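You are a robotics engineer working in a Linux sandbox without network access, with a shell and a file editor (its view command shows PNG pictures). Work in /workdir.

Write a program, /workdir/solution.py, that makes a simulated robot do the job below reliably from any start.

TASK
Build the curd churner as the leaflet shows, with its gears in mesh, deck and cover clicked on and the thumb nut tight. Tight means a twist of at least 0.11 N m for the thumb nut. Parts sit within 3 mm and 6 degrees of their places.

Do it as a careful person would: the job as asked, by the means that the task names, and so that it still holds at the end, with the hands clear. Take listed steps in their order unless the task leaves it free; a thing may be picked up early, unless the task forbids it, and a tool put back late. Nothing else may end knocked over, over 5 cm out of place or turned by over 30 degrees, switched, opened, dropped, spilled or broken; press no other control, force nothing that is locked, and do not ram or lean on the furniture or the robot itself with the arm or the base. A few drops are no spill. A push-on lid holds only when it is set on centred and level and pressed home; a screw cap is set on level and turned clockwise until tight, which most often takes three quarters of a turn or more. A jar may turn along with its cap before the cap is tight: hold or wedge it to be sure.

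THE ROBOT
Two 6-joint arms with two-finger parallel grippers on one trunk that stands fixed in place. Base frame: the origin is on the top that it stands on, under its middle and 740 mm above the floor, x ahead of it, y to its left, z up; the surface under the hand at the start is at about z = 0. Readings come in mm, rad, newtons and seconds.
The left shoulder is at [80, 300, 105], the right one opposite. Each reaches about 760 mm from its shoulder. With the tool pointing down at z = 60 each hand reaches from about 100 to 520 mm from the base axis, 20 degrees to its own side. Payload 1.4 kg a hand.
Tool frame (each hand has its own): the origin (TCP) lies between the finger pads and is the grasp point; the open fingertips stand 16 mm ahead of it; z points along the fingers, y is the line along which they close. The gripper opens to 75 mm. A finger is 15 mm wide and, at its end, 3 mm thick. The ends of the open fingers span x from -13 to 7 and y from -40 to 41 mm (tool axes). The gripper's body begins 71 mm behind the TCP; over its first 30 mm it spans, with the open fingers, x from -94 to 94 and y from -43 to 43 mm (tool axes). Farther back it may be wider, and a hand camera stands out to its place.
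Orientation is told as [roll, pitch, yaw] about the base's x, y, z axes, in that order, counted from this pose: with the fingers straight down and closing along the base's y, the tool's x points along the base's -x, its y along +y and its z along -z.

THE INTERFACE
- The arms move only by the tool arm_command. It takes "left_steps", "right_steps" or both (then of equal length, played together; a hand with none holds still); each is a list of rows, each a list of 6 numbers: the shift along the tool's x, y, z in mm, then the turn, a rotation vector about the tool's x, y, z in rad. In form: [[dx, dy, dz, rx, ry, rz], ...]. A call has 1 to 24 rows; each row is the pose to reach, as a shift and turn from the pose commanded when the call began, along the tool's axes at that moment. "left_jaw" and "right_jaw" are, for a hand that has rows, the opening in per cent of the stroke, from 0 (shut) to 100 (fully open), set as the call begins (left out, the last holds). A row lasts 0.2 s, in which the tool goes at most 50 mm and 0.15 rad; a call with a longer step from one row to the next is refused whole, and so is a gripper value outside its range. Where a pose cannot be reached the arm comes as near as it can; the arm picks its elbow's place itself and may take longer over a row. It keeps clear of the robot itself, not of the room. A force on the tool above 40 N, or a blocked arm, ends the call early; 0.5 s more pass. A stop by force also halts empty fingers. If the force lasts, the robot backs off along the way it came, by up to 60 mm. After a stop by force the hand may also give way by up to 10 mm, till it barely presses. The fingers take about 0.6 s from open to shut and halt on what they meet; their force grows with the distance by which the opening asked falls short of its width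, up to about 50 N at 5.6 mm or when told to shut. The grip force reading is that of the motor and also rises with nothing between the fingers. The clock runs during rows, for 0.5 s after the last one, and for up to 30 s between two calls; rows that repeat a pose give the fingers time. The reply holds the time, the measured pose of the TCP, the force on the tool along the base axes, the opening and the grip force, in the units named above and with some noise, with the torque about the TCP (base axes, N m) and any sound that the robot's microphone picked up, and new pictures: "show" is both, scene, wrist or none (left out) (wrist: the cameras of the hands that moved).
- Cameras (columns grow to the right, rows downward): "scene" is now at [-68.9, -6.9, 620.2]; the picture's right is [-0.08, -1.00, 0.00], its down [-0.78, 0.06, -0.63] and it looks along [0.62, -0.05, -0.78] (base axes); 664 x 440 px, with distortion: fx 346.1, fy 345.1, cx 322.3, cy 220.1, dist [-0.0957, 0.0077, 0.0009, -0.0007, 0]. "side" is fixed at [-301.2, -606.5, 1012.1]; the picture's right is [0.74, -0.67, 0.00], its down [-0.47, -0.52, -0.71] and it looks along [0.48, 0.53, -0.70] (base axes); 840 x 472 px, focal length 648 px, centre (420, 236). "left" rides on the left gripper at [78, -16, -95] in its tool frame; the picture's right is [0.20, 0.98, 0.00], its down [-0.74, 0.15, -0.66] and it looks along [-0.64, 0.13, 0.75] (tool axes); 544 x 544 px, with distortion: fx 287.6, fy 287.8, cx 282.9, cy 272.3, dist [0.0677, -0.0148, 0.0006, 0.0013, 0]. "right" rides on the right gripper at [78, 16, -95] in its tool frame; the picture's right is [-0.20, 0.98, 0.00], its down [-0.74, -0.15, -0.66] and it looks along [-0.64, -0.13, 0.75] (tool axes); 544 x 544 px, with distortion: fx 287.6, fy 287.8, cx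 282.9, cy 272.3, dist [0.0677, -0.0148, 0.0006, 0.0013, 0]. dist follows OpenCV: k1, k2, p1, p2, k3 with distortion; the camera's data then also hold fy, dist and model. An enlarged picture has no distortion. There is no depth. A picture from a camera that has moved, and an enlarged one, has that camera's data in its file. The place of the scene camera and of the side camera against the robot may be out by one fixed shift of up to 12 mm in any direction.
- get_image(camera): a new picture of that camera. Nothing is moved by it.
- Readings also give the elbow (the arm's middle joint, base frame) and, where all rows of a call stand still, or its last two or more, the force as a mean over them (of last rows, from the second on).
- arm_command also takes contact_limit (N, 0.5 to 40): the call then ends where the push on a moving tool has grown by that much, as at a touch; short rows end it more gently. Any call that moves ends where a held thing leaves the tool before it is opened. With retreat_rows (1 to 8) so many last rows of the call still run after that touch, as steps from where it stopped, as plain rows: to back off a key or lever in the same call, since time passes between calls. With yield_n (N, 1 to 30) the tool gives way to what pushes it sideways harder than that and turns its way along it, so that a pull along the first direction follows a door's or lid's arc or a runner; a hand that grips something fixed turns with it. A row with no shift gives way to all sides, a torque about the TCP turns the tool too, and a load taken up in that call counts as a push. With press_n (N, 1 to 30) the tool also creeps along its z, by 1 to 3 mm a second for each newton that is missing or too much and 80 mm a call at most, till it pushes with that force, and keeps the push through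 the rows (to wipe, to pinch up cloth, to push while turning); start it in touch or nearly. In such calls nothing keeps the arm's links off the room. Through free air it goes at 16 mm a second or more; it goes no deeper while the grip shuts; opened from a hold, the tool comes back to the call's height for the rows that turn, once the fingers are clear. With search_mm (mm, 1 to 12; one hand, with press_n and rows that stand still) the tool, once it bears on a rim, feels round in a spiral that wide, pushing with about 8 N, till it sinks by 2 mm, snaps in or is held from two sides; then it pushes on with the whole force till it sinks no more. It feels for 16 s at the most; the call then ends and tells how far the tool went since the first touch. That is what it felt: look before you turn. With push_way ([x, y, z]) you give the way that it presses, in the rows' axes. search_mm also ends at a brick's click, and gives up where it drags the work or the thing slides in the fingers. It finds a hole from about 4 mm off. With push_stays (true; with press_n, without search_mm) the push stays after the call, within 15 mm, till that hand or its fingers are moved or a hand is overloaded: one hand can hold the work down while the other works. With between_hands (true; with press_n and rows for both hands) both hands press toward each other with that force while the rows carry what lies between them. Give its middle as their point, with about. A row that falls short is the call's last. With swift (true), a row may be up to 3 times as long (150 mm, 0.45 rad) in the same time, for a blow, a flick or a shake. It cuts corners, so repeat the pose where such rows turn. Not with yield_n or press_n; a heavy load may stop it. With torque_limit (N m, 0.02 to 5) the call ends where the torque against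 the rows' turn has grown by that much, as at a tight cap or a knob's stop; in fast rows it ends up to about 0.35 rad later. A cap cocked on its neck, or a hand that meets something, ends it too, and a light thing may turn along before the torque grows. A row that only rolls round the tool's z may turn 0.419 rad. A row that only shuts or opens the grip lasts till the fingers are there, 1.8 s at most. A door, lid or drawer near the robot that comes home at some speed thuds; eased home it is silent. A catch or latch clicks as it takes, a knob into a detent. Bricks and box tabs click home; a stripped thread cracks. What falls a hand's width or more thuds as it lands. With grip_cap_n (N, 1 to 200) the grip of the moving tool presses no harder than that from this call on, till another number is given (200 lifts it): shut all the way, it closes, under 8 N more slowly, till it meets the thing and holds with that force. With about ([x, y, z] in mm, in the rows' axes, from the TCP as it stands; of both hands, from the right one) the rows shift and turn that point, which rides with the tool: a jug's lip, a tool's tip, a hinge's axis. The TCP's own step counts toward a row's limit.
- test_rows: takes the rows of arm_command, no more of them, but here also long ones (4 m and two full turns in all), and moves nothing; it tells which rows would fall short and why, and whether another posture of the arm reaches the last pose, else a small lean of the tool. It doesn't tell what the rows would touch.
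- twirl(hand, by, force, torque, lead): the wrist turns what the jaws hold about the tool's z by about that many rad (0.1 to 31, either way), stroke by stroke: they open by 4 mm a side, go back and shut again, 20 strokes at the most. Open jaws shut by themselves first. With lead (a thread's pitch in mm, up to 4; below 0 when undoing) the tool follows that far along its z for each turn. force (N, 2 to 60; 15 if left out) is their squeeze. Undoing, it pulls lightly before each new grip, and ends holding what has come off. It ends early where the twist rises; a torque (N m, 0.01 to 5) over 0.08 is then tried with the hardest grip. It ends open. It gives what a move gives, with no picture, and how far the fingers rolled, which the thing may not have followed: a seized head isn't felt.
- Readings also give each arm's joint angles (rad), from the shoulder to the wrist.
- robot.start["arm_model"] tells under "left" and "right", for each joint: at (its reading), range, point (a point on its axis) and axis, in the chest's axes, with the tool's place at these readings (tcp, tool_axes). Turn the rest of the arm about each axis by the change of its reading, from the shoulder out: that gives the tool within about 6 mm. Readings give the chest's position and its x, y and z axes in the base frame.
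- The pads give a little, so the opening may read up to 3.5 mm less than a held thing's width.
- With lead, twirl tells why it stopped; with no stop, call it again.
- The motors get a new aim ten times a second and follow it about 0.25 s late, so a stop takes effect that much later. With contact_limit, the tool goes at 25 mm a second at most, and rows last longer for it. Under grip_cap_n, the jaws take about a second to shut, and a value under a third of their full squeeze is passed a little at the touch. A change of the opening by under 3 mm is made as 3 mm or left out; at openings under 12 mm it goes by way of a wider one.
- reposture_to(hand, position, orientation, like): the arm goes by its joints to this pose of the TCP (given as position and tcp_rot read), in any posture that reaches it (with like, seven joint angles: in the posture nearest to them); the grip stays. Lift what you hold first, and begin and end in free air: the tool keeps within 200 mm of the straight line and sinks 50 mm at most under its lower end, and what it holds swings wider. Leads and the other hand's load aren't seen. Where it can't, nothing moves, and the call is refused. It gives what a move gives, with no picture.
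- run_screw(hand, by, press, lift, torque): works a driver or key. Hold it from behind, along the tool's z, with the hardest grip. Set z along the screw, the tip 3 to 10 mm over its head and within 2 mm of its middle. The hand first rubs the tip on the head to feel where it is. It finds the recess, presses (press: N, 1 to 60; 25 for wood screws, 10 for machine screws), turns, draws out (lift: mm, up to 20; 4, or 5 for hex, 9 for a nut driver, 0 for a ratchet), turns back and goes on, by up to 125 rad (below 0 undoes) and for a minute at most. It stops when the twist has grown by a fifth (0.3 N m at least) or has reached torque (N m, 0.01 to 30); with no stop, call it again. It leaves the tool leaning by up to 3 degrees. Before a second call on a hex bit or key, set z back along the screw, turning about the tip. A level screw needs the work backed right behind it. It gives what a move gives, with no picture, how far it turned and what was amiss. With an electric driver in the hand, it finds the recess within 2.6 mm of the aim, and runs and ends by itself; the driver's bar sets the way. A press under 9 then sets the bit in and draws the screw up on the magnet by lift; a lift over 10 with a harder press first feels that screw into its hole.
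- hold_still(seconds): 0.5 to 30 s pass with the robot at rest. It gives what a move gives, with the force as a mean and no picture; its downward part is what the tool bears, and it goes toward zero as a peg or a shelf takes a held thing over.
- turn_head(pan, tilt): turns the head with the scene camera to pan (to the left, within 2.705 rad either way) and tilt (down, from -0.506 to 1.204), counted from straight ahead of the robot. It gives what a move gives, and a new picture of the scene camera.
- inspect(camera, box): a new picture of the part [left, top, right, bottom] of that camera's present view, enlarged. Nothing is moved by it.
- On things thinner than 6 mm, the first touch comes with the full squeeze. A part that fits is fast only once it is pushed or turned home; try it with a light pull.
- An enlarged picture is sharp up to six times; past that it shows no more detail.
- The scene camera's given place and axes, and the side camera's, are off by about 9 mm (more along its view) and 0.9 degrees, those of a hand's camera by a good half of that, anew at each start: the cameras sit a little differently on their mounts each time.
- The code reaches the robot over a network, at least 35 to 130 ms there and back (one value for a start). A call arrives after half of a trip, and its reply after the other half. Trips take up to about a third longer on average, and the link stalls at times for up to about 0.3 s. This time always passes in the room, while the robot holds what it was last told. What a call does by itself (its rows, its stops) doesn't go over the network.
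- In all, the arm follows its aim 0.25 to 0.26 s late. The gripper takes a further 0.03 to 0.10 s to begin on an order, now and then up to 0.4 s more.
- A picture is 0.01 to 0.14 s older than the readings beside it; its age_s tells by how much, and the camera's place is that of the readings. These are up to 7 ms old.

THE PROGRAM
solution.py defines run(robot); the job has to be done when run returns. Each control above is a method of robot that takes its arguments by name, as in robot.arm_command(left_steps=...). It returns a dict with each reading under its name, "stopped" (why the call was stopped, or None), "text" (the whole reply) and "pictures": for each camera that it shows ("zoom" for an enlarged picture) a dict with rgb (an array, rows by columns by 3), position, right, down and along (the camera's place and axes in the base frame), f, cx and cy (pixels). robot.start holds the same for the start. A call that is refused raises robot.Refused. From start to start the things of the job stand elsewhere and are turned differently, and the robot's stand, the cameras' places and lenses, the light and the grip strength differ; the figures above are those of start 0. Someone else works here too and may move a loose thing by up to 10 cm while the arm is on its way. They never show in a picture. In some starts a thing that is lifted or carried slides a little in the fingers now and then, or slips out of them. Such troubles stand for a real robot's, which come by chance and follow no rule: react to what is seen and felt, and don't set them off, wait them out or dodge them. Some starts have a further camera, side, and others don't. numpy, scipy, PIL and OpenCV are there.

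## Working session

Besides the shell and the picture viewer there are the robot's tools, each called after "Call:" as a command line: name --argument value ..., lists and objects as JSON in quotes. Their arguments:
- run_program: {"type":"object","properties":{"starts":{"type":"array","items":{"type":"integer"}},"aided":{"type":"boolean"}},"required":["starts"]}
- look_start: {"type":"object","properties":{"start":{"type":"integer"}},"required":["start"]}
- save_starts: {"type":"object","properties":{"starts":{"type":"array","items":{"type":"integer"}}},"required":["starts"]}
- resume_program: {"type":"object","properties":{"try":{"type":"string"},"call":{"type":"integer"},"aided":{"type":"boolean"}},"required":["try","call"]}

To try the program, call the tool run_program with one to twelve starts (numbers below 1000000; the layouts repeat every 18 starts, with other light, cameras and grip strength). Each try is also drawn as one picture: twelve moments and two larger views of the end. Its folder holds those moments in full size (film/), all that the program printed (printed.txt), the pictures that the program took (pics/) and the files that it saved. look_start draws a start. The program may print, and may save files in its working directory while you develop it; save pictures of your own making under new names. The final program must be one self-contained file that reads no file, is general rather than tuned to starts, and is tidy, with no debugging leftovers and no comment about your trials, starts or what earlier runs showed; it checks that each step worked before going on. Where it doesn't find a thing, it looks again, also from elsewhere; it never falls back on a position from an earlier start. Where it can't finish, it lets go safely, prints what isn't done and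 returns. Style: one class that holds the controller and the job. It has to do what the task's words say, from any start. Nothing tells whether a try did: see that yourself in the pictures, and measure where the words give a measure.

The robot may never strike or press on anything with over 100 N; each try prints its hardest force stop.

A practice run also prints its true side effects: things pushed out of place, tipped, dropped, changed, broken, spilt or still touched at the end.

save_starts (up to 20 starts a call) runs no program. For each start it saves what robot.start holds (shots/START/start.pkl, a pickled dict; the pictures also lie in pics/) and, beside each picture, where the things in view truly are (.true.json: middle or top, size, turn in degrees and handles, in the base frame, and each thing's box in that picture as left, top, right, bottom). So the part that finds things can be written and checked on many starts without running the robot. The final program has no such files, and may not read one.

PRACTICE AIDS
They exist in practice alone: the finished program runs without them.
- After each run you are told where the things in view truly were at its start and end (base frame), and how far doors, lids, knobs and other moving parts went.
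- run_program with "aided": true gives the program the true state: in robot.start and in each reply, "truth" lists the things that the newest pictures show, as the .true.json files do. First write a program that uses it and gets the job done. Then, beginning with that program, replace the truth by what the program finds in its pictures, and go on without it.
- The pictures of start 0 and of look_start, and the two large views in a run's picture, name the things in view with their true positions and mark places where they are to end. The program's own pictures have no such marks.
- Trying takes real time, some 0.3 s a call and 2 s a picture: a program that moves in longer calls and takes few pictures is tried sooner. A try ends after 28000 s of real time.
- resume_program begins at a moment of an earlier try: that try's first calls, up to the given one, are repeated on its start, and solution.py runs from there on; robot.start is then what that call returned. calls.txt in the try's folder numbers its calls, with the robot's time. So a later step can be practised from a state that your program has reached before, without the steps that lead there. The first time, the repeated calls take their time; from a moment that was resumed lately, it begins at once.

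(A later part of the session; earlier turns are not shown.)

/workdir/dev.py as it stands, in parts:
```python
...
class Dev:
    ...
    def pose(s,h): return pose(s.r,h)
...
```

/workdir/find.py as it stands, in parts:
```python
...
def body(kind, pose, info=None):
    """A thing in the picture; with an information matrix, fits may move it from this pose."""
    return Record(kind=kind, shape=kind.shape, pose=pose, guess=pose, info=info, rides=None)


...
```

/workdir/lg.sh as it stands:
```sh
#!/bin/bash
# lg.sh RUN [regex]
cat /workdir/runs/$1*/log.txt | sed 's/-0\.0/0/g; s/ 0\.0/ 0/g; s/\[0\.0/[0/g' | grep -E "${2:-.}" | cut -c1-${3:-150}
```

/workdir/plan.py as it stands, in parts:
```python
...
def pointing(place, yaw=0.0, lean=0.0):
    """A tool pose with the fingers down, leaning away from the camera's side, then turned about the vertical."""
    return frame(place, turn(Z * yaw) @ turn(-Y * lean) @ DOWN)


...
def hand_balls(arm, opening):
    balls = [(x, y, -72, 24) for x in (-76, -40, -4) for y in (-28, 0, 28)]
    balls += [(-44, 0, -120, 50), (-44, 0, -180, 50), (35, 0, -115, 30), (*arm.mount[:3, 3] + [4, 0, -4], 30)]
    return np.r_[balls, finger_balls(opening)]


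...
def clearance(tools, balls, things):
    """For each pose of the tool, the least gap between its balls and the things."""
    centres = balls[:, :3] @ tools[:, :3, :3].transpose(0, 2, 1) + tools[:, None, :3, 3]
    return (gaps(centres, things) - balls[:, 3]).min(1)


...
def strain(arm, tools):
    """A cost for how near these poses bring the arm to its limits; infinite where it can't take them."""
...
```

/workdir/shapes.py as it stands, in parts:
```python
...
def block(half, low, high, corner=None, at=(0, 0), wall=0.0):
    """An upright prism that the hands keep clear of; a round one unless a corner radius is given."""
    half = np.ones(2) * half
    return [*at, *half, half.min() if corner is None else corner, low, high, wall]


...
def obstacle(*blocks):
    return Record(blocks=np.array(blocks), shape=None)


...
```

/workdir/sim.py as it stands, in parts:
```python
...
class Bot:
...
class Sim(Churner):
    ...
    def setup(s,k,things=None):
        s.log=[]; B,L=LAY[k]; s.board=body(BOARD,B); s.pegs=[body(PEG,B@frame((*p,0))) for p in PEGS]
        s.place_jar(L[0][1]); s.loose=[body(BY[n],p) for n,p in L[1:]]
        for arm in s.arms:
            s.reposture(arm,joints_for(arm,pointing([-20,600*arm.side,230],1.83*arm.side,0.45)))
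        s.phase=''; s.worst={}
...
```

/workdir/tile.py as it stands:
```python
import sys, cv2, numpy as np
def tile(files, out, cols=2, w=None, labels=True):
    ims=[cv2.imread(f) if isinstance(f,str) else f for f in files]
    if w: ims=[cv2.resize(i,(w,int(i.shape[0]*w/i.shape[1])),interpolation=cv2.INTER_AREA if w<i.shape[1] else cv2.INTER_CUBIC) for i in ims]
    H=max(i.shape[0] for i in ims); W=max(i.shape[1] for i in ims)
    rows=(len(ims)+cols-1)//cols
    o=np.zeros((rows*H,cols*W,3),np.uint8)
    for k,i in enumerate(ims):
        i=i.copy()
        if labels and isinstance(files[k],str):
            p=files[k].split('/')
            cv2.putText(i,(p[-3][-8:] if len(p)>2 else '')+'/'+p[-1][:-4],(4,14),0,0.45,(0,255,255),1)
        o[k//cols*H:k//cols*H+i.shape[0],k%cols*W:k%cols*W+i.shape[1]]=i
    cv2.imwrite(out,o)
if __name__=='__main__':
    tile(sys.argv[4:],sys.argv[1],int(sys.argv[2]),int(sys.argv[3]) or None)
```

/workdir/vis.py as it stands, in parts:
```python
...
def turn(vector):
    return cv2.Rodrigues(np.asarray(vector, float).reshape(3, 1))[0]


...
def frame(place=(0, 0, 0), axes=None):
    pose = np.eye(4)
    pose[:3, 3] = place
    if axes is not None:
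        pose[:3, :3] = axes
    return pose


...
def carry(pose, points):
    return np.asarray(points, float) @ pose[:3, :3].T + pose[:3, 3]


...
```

View /workdir/v/a.png

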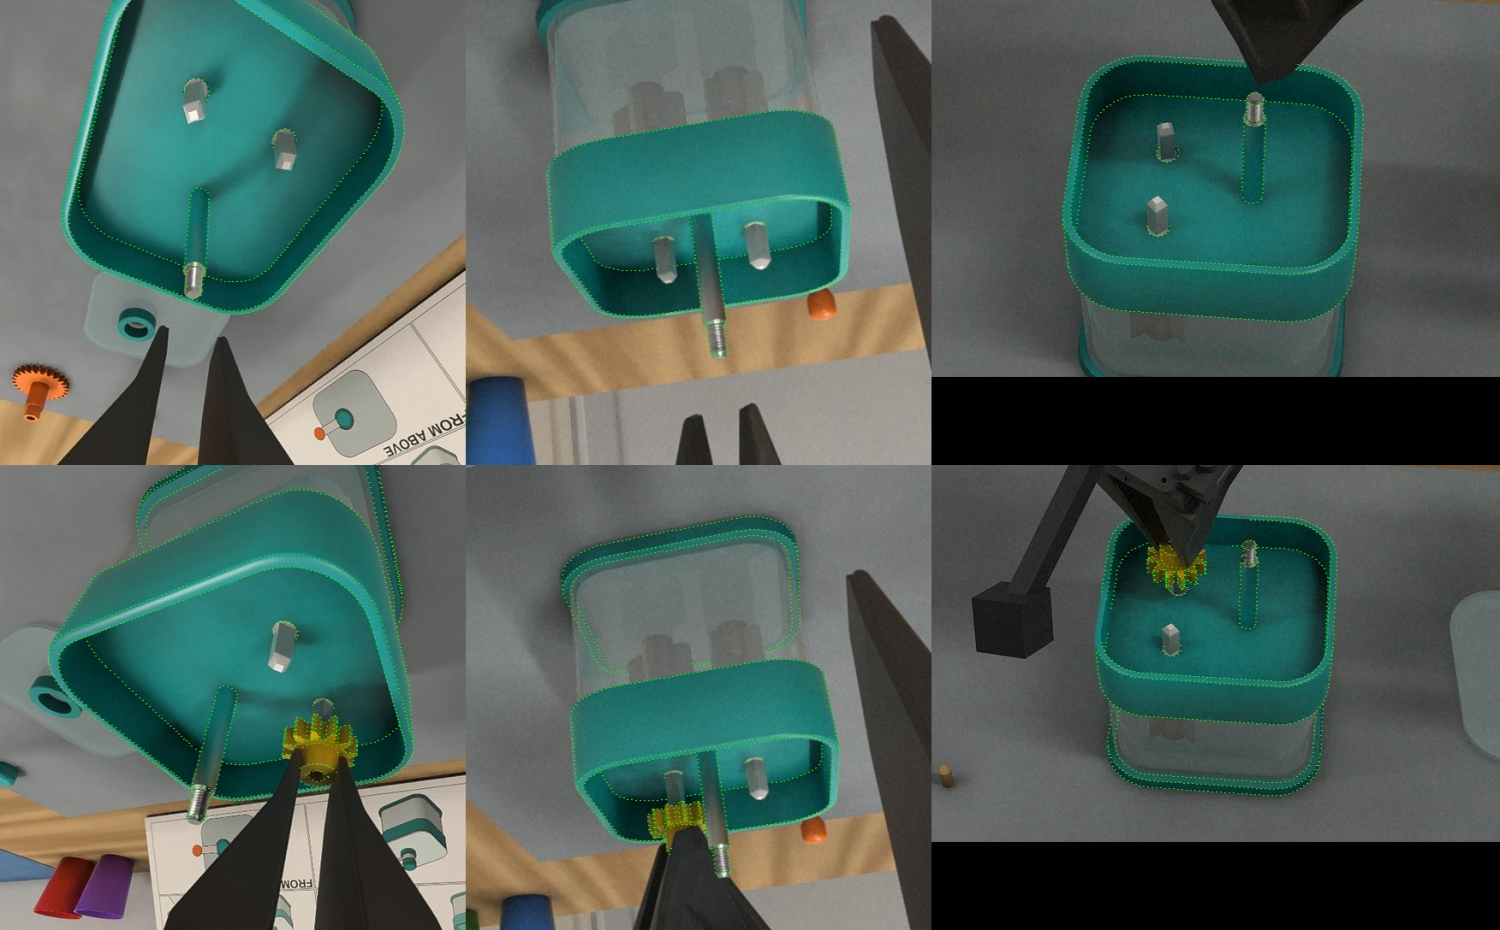

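```bash
cd /workdir; ./lg.sh 035_start36 'stroke' | awk '{printf "%s:%s,%s,%s,%s  ",$1,$4,$6,$7,$8}'; echo; ./lg.sh 035_start45 'stroke|twist|seat thumb|STEP thumb|SETD' | awk '{if($3=="stroke")printf "%s,%s,%s,%s  ",$4,$6,$7,$8; else if($3=="twist") printf "T%s ",$4; else print}' | cut -c1-700;  ./lg.sh 035_start36 'found thumb|found jar'; python - <<'EOF'
import cv2,glob
from tile import tile
F=[f for f in sorted(glob.glob('runs/035_start36/o1*_look.jpg'))]; print([f[-12:-9] for f in F])
tile([cv2.imread(f)[:440,1088:] for f in F[-7:-1]]+[cv2.imread(f)[:,544:1088] for f in F[-7:-1:2]],'v/a.png',3,500)
EOF
```

```text
#581:0.12,False,0.11,152.93  #584:0.34,False,0.12,148.36  #594:0.36,False,0.10,145.05  #597:0.34,False,07,149.68  #600:0.34,False,0.11,148.19  #603:0.34,False,0.10,148.02  #606:0.34,False,0.14,148.11  #616:0.34,False,07,146.73  #619:0.34,False,0.15,147.72  #622:0.34,False,0.13,147.35  #625:0.34,False,0.12,146.88  #628:0.34,False,0.10,147.44  #638:0.36,False,0.10,145.02  #641:0.36,False,0.10,145.87  #644:0.34,False,0.10,146.19  #647:0.36,False,0.12,145.10  #650:0.36,False,08,144.30  #660:0.36,False,0.25,143.14  #672:00,True,01,145.67  
#407 t593 STEP thumb nut right False 4.54 26 48.00
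#425 t628 SETDOWN [319.4 -198.4 12.4] 15.00
#442 t654 STEP thumb nut right True 4.98 26 25.00
0.12,False,0.12,151.90  0.28,False,09,153.48  #485 t727 o096 seat thumb nut 91/417 74/160 54/7 [-0.1 0.1 0.4 0.1 0 -2.4 82.6 82.9]
0.28,False,09,150.59  0.28,False,0.12,149.36  0.28,False,0.15,149.45  0.28,False,0.10,147.66  0.28,False,0.15,148.67  #507 t772 o098 seat thumb nut 89/415 73/165 59/3 [0 0.1 0.5 0 0 0.8 82.8 82.9]
0.28,False,09,147.58  0.28,False,0.14,146.96  0.30,False,07,148.49  0.30,False,0.11,148.99  0.30,False,0.10,148.28  #529 t817 o100 seat thumb nut 91/416 70/164 33/10 [-0.1 0.1 0.8 0.1 0.1 1.3 82.3 82.3]
0.30,False,0.13,144.45  0.30,False,07,146.06  0.30,False,0.11,145.34  0.30,False,05,145.03  0.30,False,0.14,146.34  #551 t865 o102 seat thumb nut 91/414 67/164 20/8 [-0.1 0.2 0.9 0.1 0 1.2 80.6 80.4]
0.30,False,0.16,145.70  0.30,False,07,146.38  0.30,False,0.10,144.10  0.30,False,0.14,144.90  07,True,01,145.92  T0.23 T0.26 T0.33 T0.49 #580 t918 o104 seat thumb nut 88/438 63/163 66/102 [0.1 0.1 1.0 0.1 0 -0.7 77.7 77.8]
#19 t24 found jar 0.74 [344.9 38.7 44.2] 09
#19 t24 found thumb nut 0.72 [423.0 -297.1 16.3] 00
#258 t397 found jar 0.82 [345.1 38.6 74.1] 05
#258 t397 found thumb nut 0.68 [423.3 -296.8 16.3] 00
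#548 t804 found jar 0.62 [345.1 38.3 74.1] 04
#548 t804 found thumb nut 0.68 [478.1 -311.3 16.3] 00
['100', '101', '104', '106', '107', '109', '111', '112', '115', '116', '118', '120', '122', '124']
```

View /workdir/v/a.png

```text
read_image /workdir/v/a.png failed: ret.returncode=1, ret.stderr=b'convert: the picture is 1500x5499 pixels; each side may be at most 4096\n'
```

```bash
cd /workdir; python - <<'EOF'
import cv2,glob
from tile import tile
F=[glob.glob('runs/035_start36/o%d_look.jpg'%k)[0] for k in (115,116,118,120,122,124)]
ims=[cv2.imread(f) for f in F]; print([i.shape for i in ims])
tile([i[:,544:1088] for i in ims],'v/a.png',3,420)
EOF
```

```text
[(544, 1752, 3), (544, 1752, 3), (544, 1752, 3), (544, 1752, 3), (544, 1752, 3), (544, 1752, 3)]
```

View /workdir/v/a.png

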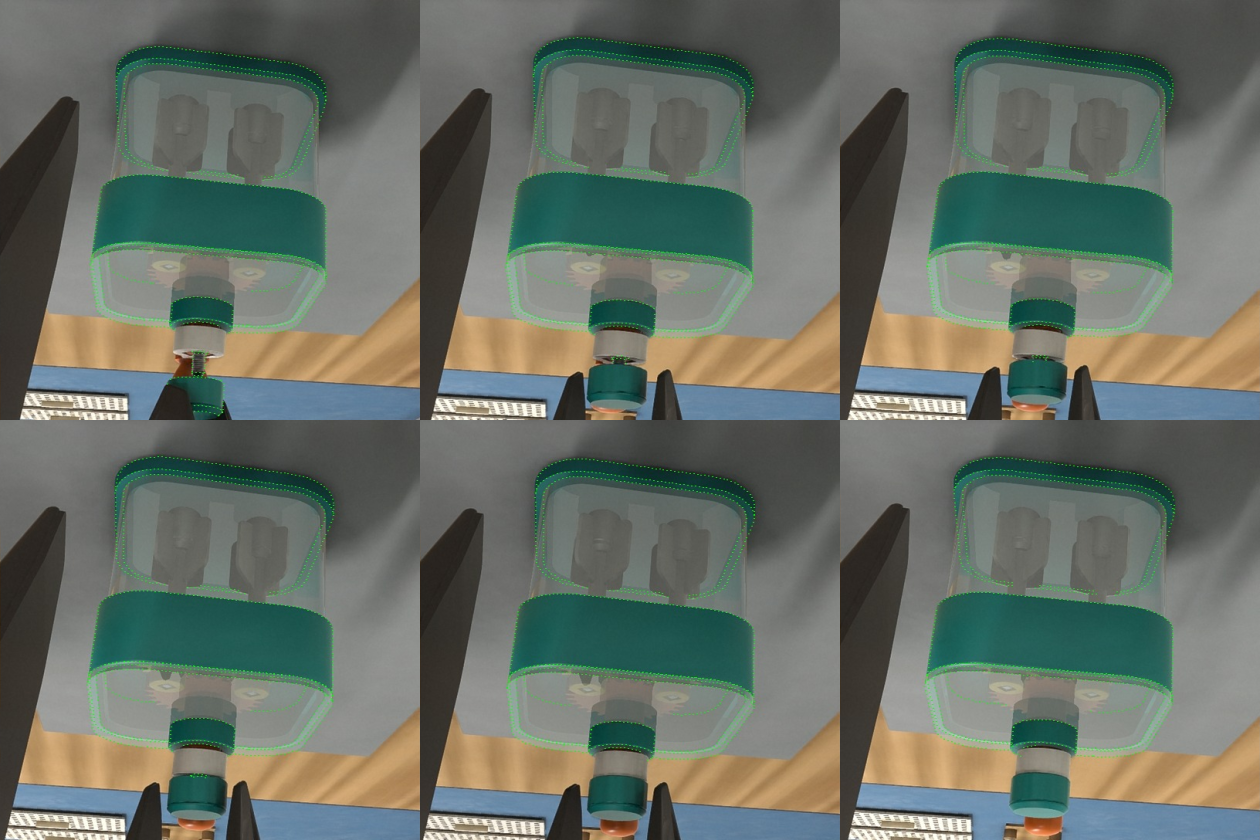

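```bash
cd /workdir; cat > d4.py <<'EOF'
from sim import *
for k in (0,7,9):
    s=Sim(Bot(k)); s.setup(k); n=s.steps[-1]; n.seat=frame((*POST,120.5)); crank=body(CRANK,s.jar.pose@frame((*POST,109.05),turn(Y*0.06)))
    for arm in s.arms:
        centre=carry(s.jar.pose@n.seat,8*Z); way=centre-arm.points[0]; ys=np.linspace(1.3,-1.3,14)
        for lean in (.46,):
            T=np.array([pointing(centre,np.arctan2(way[1],way[0])+y,lean)@frame(Z*(6-TIP)) for y in ys]); ok=np.isfinite(strain(arm,T))
            print(k,arm.hand,'%.0f'%np.linalg.norm(way[:2]),' '.join(('%.0f/%.0f'%(a,b) if o else '-') for a,b,o in zip(clearance(T,hand_balls(arm,26),[crank]),clearance(T,hand_balls(arm,38),[crank]),ok)))
            knob=obstacle(block(9.3,0,29,at=(52.1,0))); print('    knob',' '.join('%.0f/%.0f'%ab for ab in zip(*(clearance(T,hand_balls(arm,w),[body(knob,crank.pose)]) for w in (26,38)))))
EOF
python d4.py
```

```text
0 left 404 - 2/7 2/7 2/7 2/7 2/7 2/7 2/7 2/7 2/7 2/7 2/7 2/7 -
    knob 23/18 24/18 25/19 27/21 26/20 25/19 25/20 26/23 28/27 30/31 34/35 34/36 31/32 28/27
0 right 439 - 2/7 2/7 2/7 2/7 2/7 2/7 2/7 2/7 2/7 2/7 2/7 2/7 -
    knob 25/23 27/27 31/32 33/35 29/30 26/26 24/22 23/19 23/18 24/18 25/19 27/21 26/20 25/19
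7 left 431 - 2/7 2/7 2/7 2/7 2/7 2/7 2/7 2/7 2/7 2/7 2/7 2/7 -
    knob 23/18 24/18 26/20 26/21 25/19 25/20 25/21 27/24 29/28 32/33 35/37 33/34 30/30 27/26
7 right 400 2/7 2/7 2/7 2/7 2/7 2/7 2/7 2/7 2/7 2/7 2/7 2/7 2/7 2/7
    knob 25/24 28/29 32/33 32/34 28/29 25/24 23/21 22/19 23/18 24/18 26/20 26/21 25/20 25/20
9 left 370 2/7 2/7 2/7 2/7 2/7 2/7 2/7 2/7 2/7 2/7 2/7 2/7 2/7 2/7
    knob 22/18 23/18 24/19 26/20 26/20 25/19 25/20 25/22 27/25 29/29 32/34 36/38 32/33 29/29
9 right 467 - - 2/7 2/7 2/7 2/7 2/7 2/7 2/7 2/7 2/7 2/7 - -
    knob 24/22 26/26 29/30 33/35 31/32 27/27 25/23 23/20 22/18 23/18 25/19 26/21 26/20 25/19
```

```bash
cd /workdir && wc -l job.py plan.py find.py shapes.py kin.py vis.py harness.py sim.py && cat job.py | sed -n 1,420p
```

```text
   900 job.py
   139 plan.py
   261 find.py
   143 shapes.py
   130 kin.py
   285 vis.py
    59 harness.py
    75 sim.py
  1992 total
from plan import *

FINE = (2.5, 2, 1.5, 1, 0.8, 0.6, 0.5, 0.4, 0.4)
SOUGHT = (DECK, JAR, BIG_GEAR, CRANK, COVER, NUT, SMALL_GEAR, BEATER)
THREAD = 6.0  # mm that the nut runs down its post, one a turn
TIGHT = 0.36  # N m, as read; the wrist's own friction makes up to 0.15 of that


def gate(height, mouth=(0, 0, 0), radius=0.0, tilt=0.0, aside=0.0, twist=0.0):
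    """A place, so high above its seat, where a part has to find its way onto something.

    Where no chamfer leads it, the hole at mouth (part's frame) is offered tilted and a little aside, so that
    its low edge catches and centres it. With twist, the part is turned to and fro till it drops (degrees)."""
    return Record(height=height, mouth=np.array(mouth, float), radius=radius, tilt=np.radians(tilt), aside=aside,
                  twist=np.radians(twist))


def step(kind, place, over, gates, yaws=(0,), stray=0):
    """A step of the leaflet, in the jar's frame.

    over: the height above its seat at which the part is free to move sideways; yaws: how it may be turned there;
    stray: how far it may turn by itself afterwards (degrees)."""
    return Record(kind=kind, place=place, over=over, gates=gates, yaws=np.radians(yaws),
                  stray=np.radians(stray), clicks=kind is DECK or kind is COVER, part=None, seat=None)


def leaflet():
    """The steps in their order. The yaws are those at which the gears' teeth fall between each other."""
    sides = [(pin, phase + np.arange(0, 360, 30)) for pin, phase in zip(PINS, (17.24, 12.76))]
    return [*(step(BEATER, (*pin, 7), 69, [gate(14)], yaws, 45) for pin, yaws in sides),
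            step(DECK, (0, 0, 64.1), 33, [gate(19.6), gate(5.5, (0, 0, 0), 62, 1.8, 1.8)]),
            *(step(SMALL_GEAR, (*pin, 74.6), 24, [gate(15.5, twist=5)], yaws, 15) for pin, yaws in sides),
            step(BIG_GEAR, (*POST, 74.6), 62, [gate(55.5), gate(45.5), gate(8, twist=3)],
                 np.array([0, 4, 9, 13, 17, 22]) * 360 / 26, 30),
            step(COVER, (0, 0, 89.8), 48,
                 [gate(25.6), gate(14.8, (*POST, 4.4), 9, 6.5, 0.9), gate(4.4, (*POST, 0), twist=1.2)]),
            step(CRANK, (*POST, 109.05), 28, [gate(10.8, (0, 0, 0), 8, 8, 0.9, 4)], stray=9),
            step(NUT, (*POST, 126), 12, [gate(4.1)], np.arange(0, 360, 15))]


class Trouble(Exception):
    """Something did not go as planned."""


def read_pose(reply, hand):
    return frame(reply[hand + '_position'], Rotation.from_euler('xyz', reply[hand + '_tcp_rot']).as_matrix() @ DOWN)


class Churner:
    """Builds the churner. Poses are 4 x 4 matrices in mm, in a base frame that is set right by the work board."""

    def __init__(self, robot):
        self.robot, self.reply, self.heard = robot, robot.start, ''
        self.arms = [new_arm(robot.start, hand) for hand in ('left', 'right')]
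        self.lenses = dict(robot.start['pictures'])
        for arm in self.arms:
            arm.ordered = read_pose(robot.start, arm.hand)
            arm.mount = inverse(arm.ordered) @ as_view(self.lenses[arm.hand]).read
            arm.joints, arm.sag, arm.stick = joints_for(arm, arm.ordered), np.zeros(6), STICTION.copy()
            arm.side, arm.held, arm.watching = np.sign(arm.points[0, 1]), None, False
        self.steps, self.loose, self.jar, self.board, self.tight = leaflet(), [], None, None, False
        self.heading = np.zeros(3)
        self.take(robot.start)

    # Moving the arms

    def ask(self, control, **arguments):
        try:
            return getattr(self.robot, control)(**arguments)
        except self.robot.Refused as refusal:
            raise Trouble('%s was refused: %s' % (control, refusal))

    def take(self, reply):
        """Take in the readings of a reply."""
        self.reply = reply
        self.heard += ''.join(line for line in reply['text'].split('\n') if line.startswith('heard'))
        if reply.get('stopped'): self.note('STOPPED', reply['stopped'][:90])  # dev
        if 'heard' in reply['text']: self.note([line for line in reply['text'].split('\n') if line.startswith('heard')][0])  # dev
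        for arm in self.arms:
            joints = joints_for(arm, read_pose(reply, arm.hand))
            moved = np.where(np.abs(joints - arm.joints) > 0.003, joints - arm.joints, 0)
            arm.ways = np.where(moved != 0, np.sign(moved), arm.ways)
            forget(arm, np.linalg.norm(moved))
            arm.joints, arm.opening = joints, reply[arm.hand + '_opening']

    def tool(self, arm):
        return true_tool(arm, arm.joints)

    def other(self, arm):
        return self.arms[arm is self.arms[0]]

    def reposture(self, arm, joints):
        """Give the arm an absolute aim, so that its commanded pose is known."""
        goal = chain(arm, np.clip(joints, *(arm.limits + [[0.04], [-0.04]])))[0]
        angles = Rotation.from_matrix(goal[:3, :3] @ DOWN).as_euler('xyz')
        self.take(self.ask('reposture_to', hand=arm.hand, position=goal[:3, 3].tolist(), orientation=angles.tolist()))
        arm.ordered = goal

    def drive(self, arm, aims, opening=None, **options):
        """Send the joints' aims as rows. Returns whether they ended at the torque asked; other stops are trouble."""
        if not np.isfinite(aims).all():
            raise Trouble('the %s hand cannot reach its goal' % arm.hand)
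        poses, longest = [arm.ordered], np.array([45, 0.14]) * (2.5 if options.get('swift') else 1)
        for aim in aims:
            last, step = poses[-1], offset(chain(arm, np.clip(aim, *(arm.limits + [[0.04], [-0.04]])))[0], poses[-1])
            count = int((np.linalg.norm(step.reshape(2, 3), axis=1) / longest).max()) + 1
            poses += [nudged(last, step * part / count) for part in range(1, count + 1)]
        if opening is not None:
            options[arm.hand + '_jaw'] = float(np.clip(opening / 0.75, 0, 100))
        for first in range(1, len(poses), 24):
            steps = [inverse(arm.ordered) @ pose for pose in poses[first:first + 24]]
            options[arm.hand + '_steps'] = [[*step[:3, 3].tolist(), *rotvec(step).tolist()] for step in steps]
            self.take(self.ask('arm_command', **options))
            arm.ordered, why = arm.ordered @ steps[-1], self.reply['stopped']
            if why:
                arm.ordered = read_pose(self.reply, arm.hand)
                self.reposture(arm, arm.joints + arm.sag)
                if 'torque grew' in why:
                    return True
                raise Trouble(why)
        return False

    def follow(self, arm, path, free=True, pushes=0, **options):
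        """Lead the joints' readings along a path, making up for their sag and friction; pushes add to the aims."""
        wanted, ways, aims = arm.joints, np.zeros(6), []
        for joints in path:
            moving = ~(np.abs(joints - wanted) < 0.0012)
            ways = np.where(moving, np.sign(joints - wanted), ways)
            wanted = np.where(moving, joints, wanted)
            aims.append(wanted + arm.sag + ways * arm.stick)
        stopped = self.drive(arm, np.array(aims) + pushes, **options)
        if free:
            short = np.clip(wanted - arm.joints, -0.012, 0.012) * np.abs(ways)
            arm.sag = np.clip(arm.sag + 0.3 * short, -0.05, 0.05)
            arm.stick = np.clip(arm.stick + 0.12 * short * ways, 0.4 * STICTION, 3 * STICTION)
        return stopped

    def swing(self, arm, goal, **options):
        """Move all joints evenly to their goal, easing in and out."""
        count = int(np.abs((goal - arm.joints) * [1, 1, 1, 0.8, 0.7, 0.6]).max() / 0.055) + 4
        parts = (1 - np.cos(np.linspace(0, np.pi, count + 1)[1:])) / 2
        self.follow(arm, arm.joints + np.outer(parts, goal - arm.joints), **options)

    def glide(self, arm, goal, pace=8.0, **options):
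        """Move the tool straight to its true goal, by about so many mm a row, leaning where the wrist needs it."""
        start = self.tool(arm)
        step = offset(goal, start)
        count = int(max(np.linalg.norm(step[:3]), 150 * np.linalg.norm(step[3:])) / pace) + 2
        tools = [eased(arm, nudged(start, step * part)) for part in np.sin(np.linspace(0, np.pi / 2, count + 1)[1:])]
        self.follow(arm, readings_for(arm, np.array(tools), arm.joints), **options)

    def home_in(self, arm, goal, point, allowed=(0.5, 0.5, 1.2, 0.01, 0.01, 0.012), tries=4):
        """Bring the tool to its goal, judged at a point in the tool's frame, by moving as few joints as serve."""
        for _ in range(tries):
            miss = offset(goal @ frame(point), self.tool(arm) @ frame(point)) / allowed
            if np.abs(miss).max() < 1:
                break
            tool, points, axes = chain(arm, arm.joints)
            slopes = (np.c_[np.cross(axes, carry(tool, point) - points), axes] / allowed).T
            choices = []
            for code in range(1, 64):
                used = slopes * (code >> np.arange(6) & 1)
                step = np.linalg.solve(used.T @ used + 1e-6 * np.eye(6), used.T @ miss)
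                if not (np.abs(step[used.any(0)]) < 0.0013).any():
                    choices.append((np.sum((miss - used @ step) ** 2) + np.sum((0.0018 * used) ** 2), code, step))
            if choices:
                self.follow(arm, [arm.joints + min(choices)[2]] * 2)

    def travel(self, arm, goal, opening=None):
        """Go up as far as needed, across, and down to a goal."""
        start, balls = self.tool(arm), hand_balls(arm, max(arm.opening, opening or 0))
        arm.watching = False
        if arm.held is not None:
            hull = arm.held.kind.hull
            hull = carry(arm.grip, hull[::len(hull) // 80 + 1])
            balls = np.r_[balls, np.c_[hull, np.ones(len(hull))]]
        things = self.obstacles(arm.held) + [self.board] + [body(UNKNOWN, self.board.pose)] * bool(self.missing())
        ways = [(3,)]
        for height in np.arange(min(start[2, 3], goal[2, 3]), 320, 10):
            lifted = [raised(pose, max(0, height - pose[2, 3])) for pose in (start, goal)]
            ends = readings_for(arm, np.array([eased(arm, pose) for pose in lifted]), arm.joints)
            if np.isfinite(ends).all():
                path = np.linspace(*ends, int(np.abs(ends[1] - ends[0]).max() / 0.04) + 2)
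                gap = clearance(np.array([true_tool(arm, joints) for joints in path]), balls, things).min()
                ways.append((gap - height / 1000, height, lifted[0], ends[1]))
                if gap > 14:
                    break
        if max(ways) is ways[0]:
            raise Trouble('there is no clear way for the %s hand' % arm.hand)
        _, height, lifted, end = max(ways)
        if height > start[2, 3]:
            self.glide(arm, lifted, 12)
        self.swing(arm, end, opening=opening)
        if height > goal[2, 3]:
            self.glide(arm, goal, 10)

    def park(self, arm):
        """Take a hand out of the way and out of sight."""
        rest = joints_for(arm, pointing([-20, 600 * arm.side, 230], 1.83 * arm.side, 0.45))
        if np.abs(arm.joints - rest).max() > 0.1:
            if self.board is None:
                self.swing(arm, rest)
            else:
                self.travel(arm, true_tool(arm, rest))

    def watch(self, arm):
        """Bring a free hand to where its camera sees the jar from the side."""
        if not arm.watching:
            place = self.jar.pose[:3, 3] + [0, 230 * arm.side, 160]
            self.travel(arm, eased(arm, pointing(place, -arm.side * np.pi / 2, 0.45)), 75)
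            arm.watching = True

    def jaws(self, arm, opening):
        self.drive(arm, [joints_for(arm, arm.ordered)] * 4, opening=opening)

    def press(self, arm, force, point):
        """Push straight down through a point with so many newtons, and ease off again."""
        lead = force * lead_for_push(arm, arm.joints, point)
        lead += arm.stick * np.clip(lead / arm.stick, -1, 1)
        rest = arm.joints + arm.sag
        self.drive(arm, rest + np.outer([0.2, 0.4, 0.6, 0.8, 1, 1], lead))
        self.note('press', force, self.reply[arm.hand + '_contact_force'])  # dev
        self.drive(arm, rest + np.outer([0.6, 0.3, 0.1], lead))
        forget(arm, force / 20)

    # Seeing

    def enlarge(self, camera, box):
        """An enlarged picture of a box, given in shares of the camera's view."""
        size = np.tile(self.lenses[camera]['rgb'].shape[1::-1], 2)
        return self.ask('inspect', camera=camera, box=np.round(box * size).astype(int).tolist())['pictures']['zoom']

    def zoom(self, camera, sights, margin):
        """An enlarged picture around some lines of sight (camera axes), with a margin in radians."""
        lens = self.lenses[camera]
        size = np.array(lens['rgb'].shape[1::-1])
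        matrix = np.array([[lens['f'], 0, lens['cx']], [0, lens.get('fy', lens['f']), lens['cy']], [0, 0, 1]])
        flat = np.clip(sights[:, :2] / np.maximum(sights[:, 2:], 1e-3), -1.3, 1.3)
        pixels = cv2.projectPoints(np.c_[flat, np.ones(len(flat))], np.zeros(3), np.zeros(3), matrix,
                                   np.array(lens.get('dist', np.zeros(5)), float))[0][:, 0]
        low, high = (pixels.min(0) - margin * lens['f']) / size, (pixels.max(0) + margin * lens['f']) / size
        half = np.clip((high - low).max(), 1 / 6, 1) / 2
        centre = np.clip((low + high) / 2, half, 1 - half)
        return self.enlarge(camera, np.r_[centre - half, centre + half])

    def mosaic(self, camera, lefts, tops, share, focal):
        boxes = [np.array([left, top, left + share, top + share]) for top in tops for left in lefts]
        return stitched([self.enlarge(camera, box) for box in boxes], focal)

    def panorama(self):
        """A sharp view of the whole work top."""
        return as_view(self.mosaic('scene', np.linspace(0, 0.7, 4), (0.29, 0.53), 0.3, 1100), self.head)

    def scene_view(self, things):
        points = np.concatenate([carry(thing.pose, thing.shape.points) for thing in things])
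        return as_view(self.zoom('scene', carry(inverse(self.head.pose), points), 0.03), self.head)

    def hand_view(self, arm, thing, rig=None, margin=0.04):
        """A hand's view of a thing; its camera stands fixed unless a rig is given."""
        rig = rig or rig_at(self.tool(arm) @ true_mount(arm))
        doubt = 0 if rig.info is None else np.trace(np.linalg.inv(rig.info)[3:, 3:]) ** 0.5
        sights = carry(inverse(rig.pose) @ thing.pose, thing.kind.hull)
        return as_view(self.zoom(arm.hand, sights, margin + 2 * doubt), rig)

    def hand_rig(self, arm):
        """The hand's camera, as loose as the arm's errors are in doubt."""
        forget(arm, 0.05)
        camera, slopes = camera_slopes(arm, arm.joints)
        return rig_at(camera, np.linalg.inv(slopes @ arm.doubt @ slopes.T), slopes=slopes)

    def things(self, *but):
        churner = [self.jar] + [step.part for step in self.steps if step.part] if self.jar else []
        return [thing for thing in churner + self.loose + self.pegs if not any(thing is other for other in but)]

    def obstacles(self, *but):
        room = [body(STOCK, self.board.pose), body(TRUNK, frame()),
                body(BACKDROP, self.board.pose @ frame((0, 160, -BOARD_TOP), turn(-X * 0.5)))]
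        feet = [body(FOOT, base_shift(arm) @ frame(arm.points[0] * [1, 1, 0])) for arm in self.arms]
        return self.things(*but) + room + feet

    def blinds(self, *but):
        """All that may hide something: the things, and the robot itself."""
        hands = [blind(shape, self.tool(arm)) for arm in self.arms
                 for shape in (fingers(arm.opening, FINGER), HOUSING, BRACKET)]
        return self.things(*but) + hands + [blind(limbs(arm)) for arm in self.arms]

    def casing(self):
        """The jar with what is clicked onto it, as one kind of thing."""
        parts = [body(JAR, frame())] + [body(step.kind, step.seat) for step in self.steps if step.part and step.clicks]
        shape = merged(parts, frame())
        return Record(**{**vars(JAR), 'shape': shape, 'hull': shape.points, 'mark': (0, 0, 45 if parts[1:] else 6)})

    def place_jar(self, pose):
        self.jar, self.heading = body(JAR, levelled(pose, BOARD_TOP)), pose[:3, 0]
        for step in self.steps:
            if step.part:
                step.part.pose = self.jar.pose @ step.seat

    def missing(self):
        """The kinds of the things whose places are not known, one for each thing."""
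        counts = [sum(step.kind is kind and not step.part for step in self.steps) + (kind is JAR and not self.jar)
                  - sum(thing.kind is kind for thing in self.loose) for kind in SOUGHT]
        return [kind for kind, count in zip(SOUGHT, counts) for _ in range(count)]

    def get_bearings(self):
        """Turn the head to the work, and set its camera right by the board. Returns its view of the work top."""
        self.take(self.ask('turn_head', pan=0.08, tilt=0.98))
        self.lenses['scene'], self.head = self.reply['pictures']['scene'], None
        view = self.panorama()
        self.head, fits = view.rig, []
        for rise in (0, -20, 20):
            self.head.pose = raised(view.read, rise)
            rough = find_board(view)
            for shift in (0, -8, 8):
                board = loosen(body(BOARD, frame(shift * X) @ rough), [200, 200, 0.01], [0.001, 0.001, 20])
                self.head.pose = view.read
                loosen(self.head, 12, 0.9).pose = raised(view.read, rise)
                settle([view], [board], (16, 14, 12, 10, 8, 6, 5, 4, 3, 2, 1.5, 1, 1))
                fits.append((agreement(view, board)[0], board, self.head.pose))
        share, board, self.head.pose = max(fits, key=lambda fit: fit[0])
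        self.note('board', share, [100 * fit[0] for fit in fits], offset(self.head.pose, view.read) * [1, 1, 1, 57, 57, 57])  # dev
        if share < 0.25:
            raise Trouble('the work board is not seen')
        self.board, self.head.info, board.info = board, None, None
        self.pegs = [body(PEG, board.pose @ frame((*peg, 0))) for peg in PEGS]
        return view

    def survey(self, view, fallen):
        """Seek the missing things in a view of the work top; after trouble, also as they may lie after a fall."""
        masks, free = colour_masks(view, self.board), work_area(view)
        for sought in self.missing():
            blinds = self.blinds(*self.pegs)
            for part in blinds:
                free &= 1 - cv2.dilate(silhouette(view, part), np.ones((7, 7)))
            looks = self.casing() if sought is JAR else sought
            share, thing = best_candidate(view, looks, masks[sought.colour] & free, self.board, blinds, fallen)
            self.note('found', sought.name, share, *([] if thing is None else [middle(thing), np.degrees(tilt_of(thing.pose))]))  # dev
            if share > 0.5 and sought is JAR:
                self.place_jar(thing.pose @ spin(Z * np.pi * (thing.pose[:3, 0] @ self.heading < 0)))
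            elif share > 0.5:
                self.loose.append(thing)
        self.show([view], self.things(), 'survey', 0)  # dev

    def search(self):
        """Seek what the head does not see with the hands' cameras."""
        for bearing in (-0.4, 0.4, -1.1):
            for arm in self.arms:
                if self.missing() and arm.held is None:
                    place = arm.points[0] * [1, 1, 0] + turn(Z * bearing * arm.side) @ [200, 0, 190]
                    self.travel(arm, eased(arm, pointing(place, bearing * arm.side)), 75)
                    picture = self.mosaic(arm.hand, (0, 0.45), (0, 0.45), 0.55, 520)
                    self.survey(as_view(picture, rig_at(self.tool(arm) @ true_mount(arm))), True)
                    self.park(arm)
        if self.missing():
            raise Trouble('the %s is not found' % self.missing()[0].name)

    def find_fingers(self, arm):
        """Learn how the hand's camera sits on the hand from where it sees the open fingers."""
        mount, slopes = true_mount(arm), np.eye(len(arm.errors))[MOUNT]
        rig = rig_at(mount, np.linalg.inv(arm.doubt[MOUNT, MOUNT]))
        tips, sight = body(kind('fingers', fingers(75), []), frame()), unit(TIP * Z - mount[:3, 3])
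        view = as_view(self.zoom(arm.hand, carry(inverse(mount), fingers(75, FINGER[3:]).points), 0.1), rig)
        seen = matches(view, tips, [frame(sight * depth) for depth in range(-16, 17, 4)], 16, (), 0.8)
        share = place_camera(view, tips, seen[:5], FINE)
        self.show([view], [tips], 'fingers', offset(rig.pose, mount) * [1, 1, 1, 57, 57, 57])  # dev
        if share > 0.5:
            learn(arm, slopes, offset(rig.pose, mount), rig.doubt)
        return share > 0.5

    def find_arm(self, arm):
        """Learn an arm's errors from where its camera sees everything on the board."""
        world = body(kind('world', merged([self.board, *self.things()], self.board.pose), []), self.board.pose)
        world.kind.hull, rig = JAR.hull, self.hand_rig(arm)
        view = as_view(self.enlarge(arm.hand, np.array([0, 0, 1, 1])), rig)
        hand = [blind(fingers(arm.opening, FINGER), self.tool(arm))]
        draws = np.random.default_rng(0).normal(size=(30, 6)) @ np.linalg.cholesky(np.linalg.inv(rig.info)).T
        poses = [rig.guess @ inverse(nudged(rig.guess, draw)) @ world.pose for draw in [np.zeros(6), *draws]]
        seen = matches(view, world, poses, 35, hand, 3)
        share = place_camera(view, world, seen[:5], (10, 8, 6, 5, 4, 3, *FINE[:6]), riders=hand)
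        hand = [blind(hand[0].shape, rig.pose @ inverse(true_mount(arm)))]
        settle([view], [loosen(world, 0.7, 0.15)], FINE[3:], hand)
        self.show([view], [world], 'world', offset(rig.pose, rig.guess) * [1, 1, 1, 57, 57, 57], hand)  # dev
        if share > 0.55:
            learn(arm, rig.slopes, offset(rig.pose, rig.guess), rig.doubt)
        return share > 0.55

    def get_ready(self):
        """Clear the view, find everything, and learn how each arm differs from its readings."""
        for arm in self.arms:
            for x, y in ((380, 300), (300, 500), (150, 550)):
                joints = joints_for(arm, pointing([x, y * arm.side, 175], np.arctan2((y - 300) * arm.side, x - 80), 0.3))
                self.reposture(arm, joints)
                self.jaws(arm, 75)
                if self.find_fingers(arm):
                    break
            else:
                raise Trouble('the %s hand does not see its fingers' % arm.hand)
            self.park(arm)
        self.survey(self.get_bearings(), False)
        centre = (self.jar or self.board).pose[:3, 3]
        for arm in self.arms:
            way, seen = unit((centre - arm.points[0]) * [1, 1, 0]), 0
            for back, height, yaw in ((60, 170, 0), (60, 140, 0.8), (60, 140, -0.8), (120, 170, -0.4), (120, 170, 0.4),
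                                      (170, 150, 0)):
                if seen < 3:
                    tool = pointing(centre - back * way + height * Z, np.arctan2(way[1], way[0]) + yaw, 0.2)
                    self.swing(arm, readings_for(arm, eased(arm, tool), arm.joints))
                    seen += self.find_arm(arm)
            if not seen:
                raise Trouble('the %s hand does not find its place' % arm.hand)
            self.park(arm)
        self.search()

    def check_grip(self, arm):
        """Measure how the held thing sits between the fingers. Returns it."""
        thing, tool = arm.held, self.tool(arm)
        if arm.opening < arm.width - 5:
            raise Trouble('the %s has slipped out of the hand' % thing.kind.name)
        pinch, axis = carry(arm.grip, arm.pinch), arm.grip[:3, 2]
        thing.pose = tool @ frame(-pinch[1] * Y) @ spin(np.cross(axis, unit(axis * [1, 0, 1])), pinch) @ arm.grip
```

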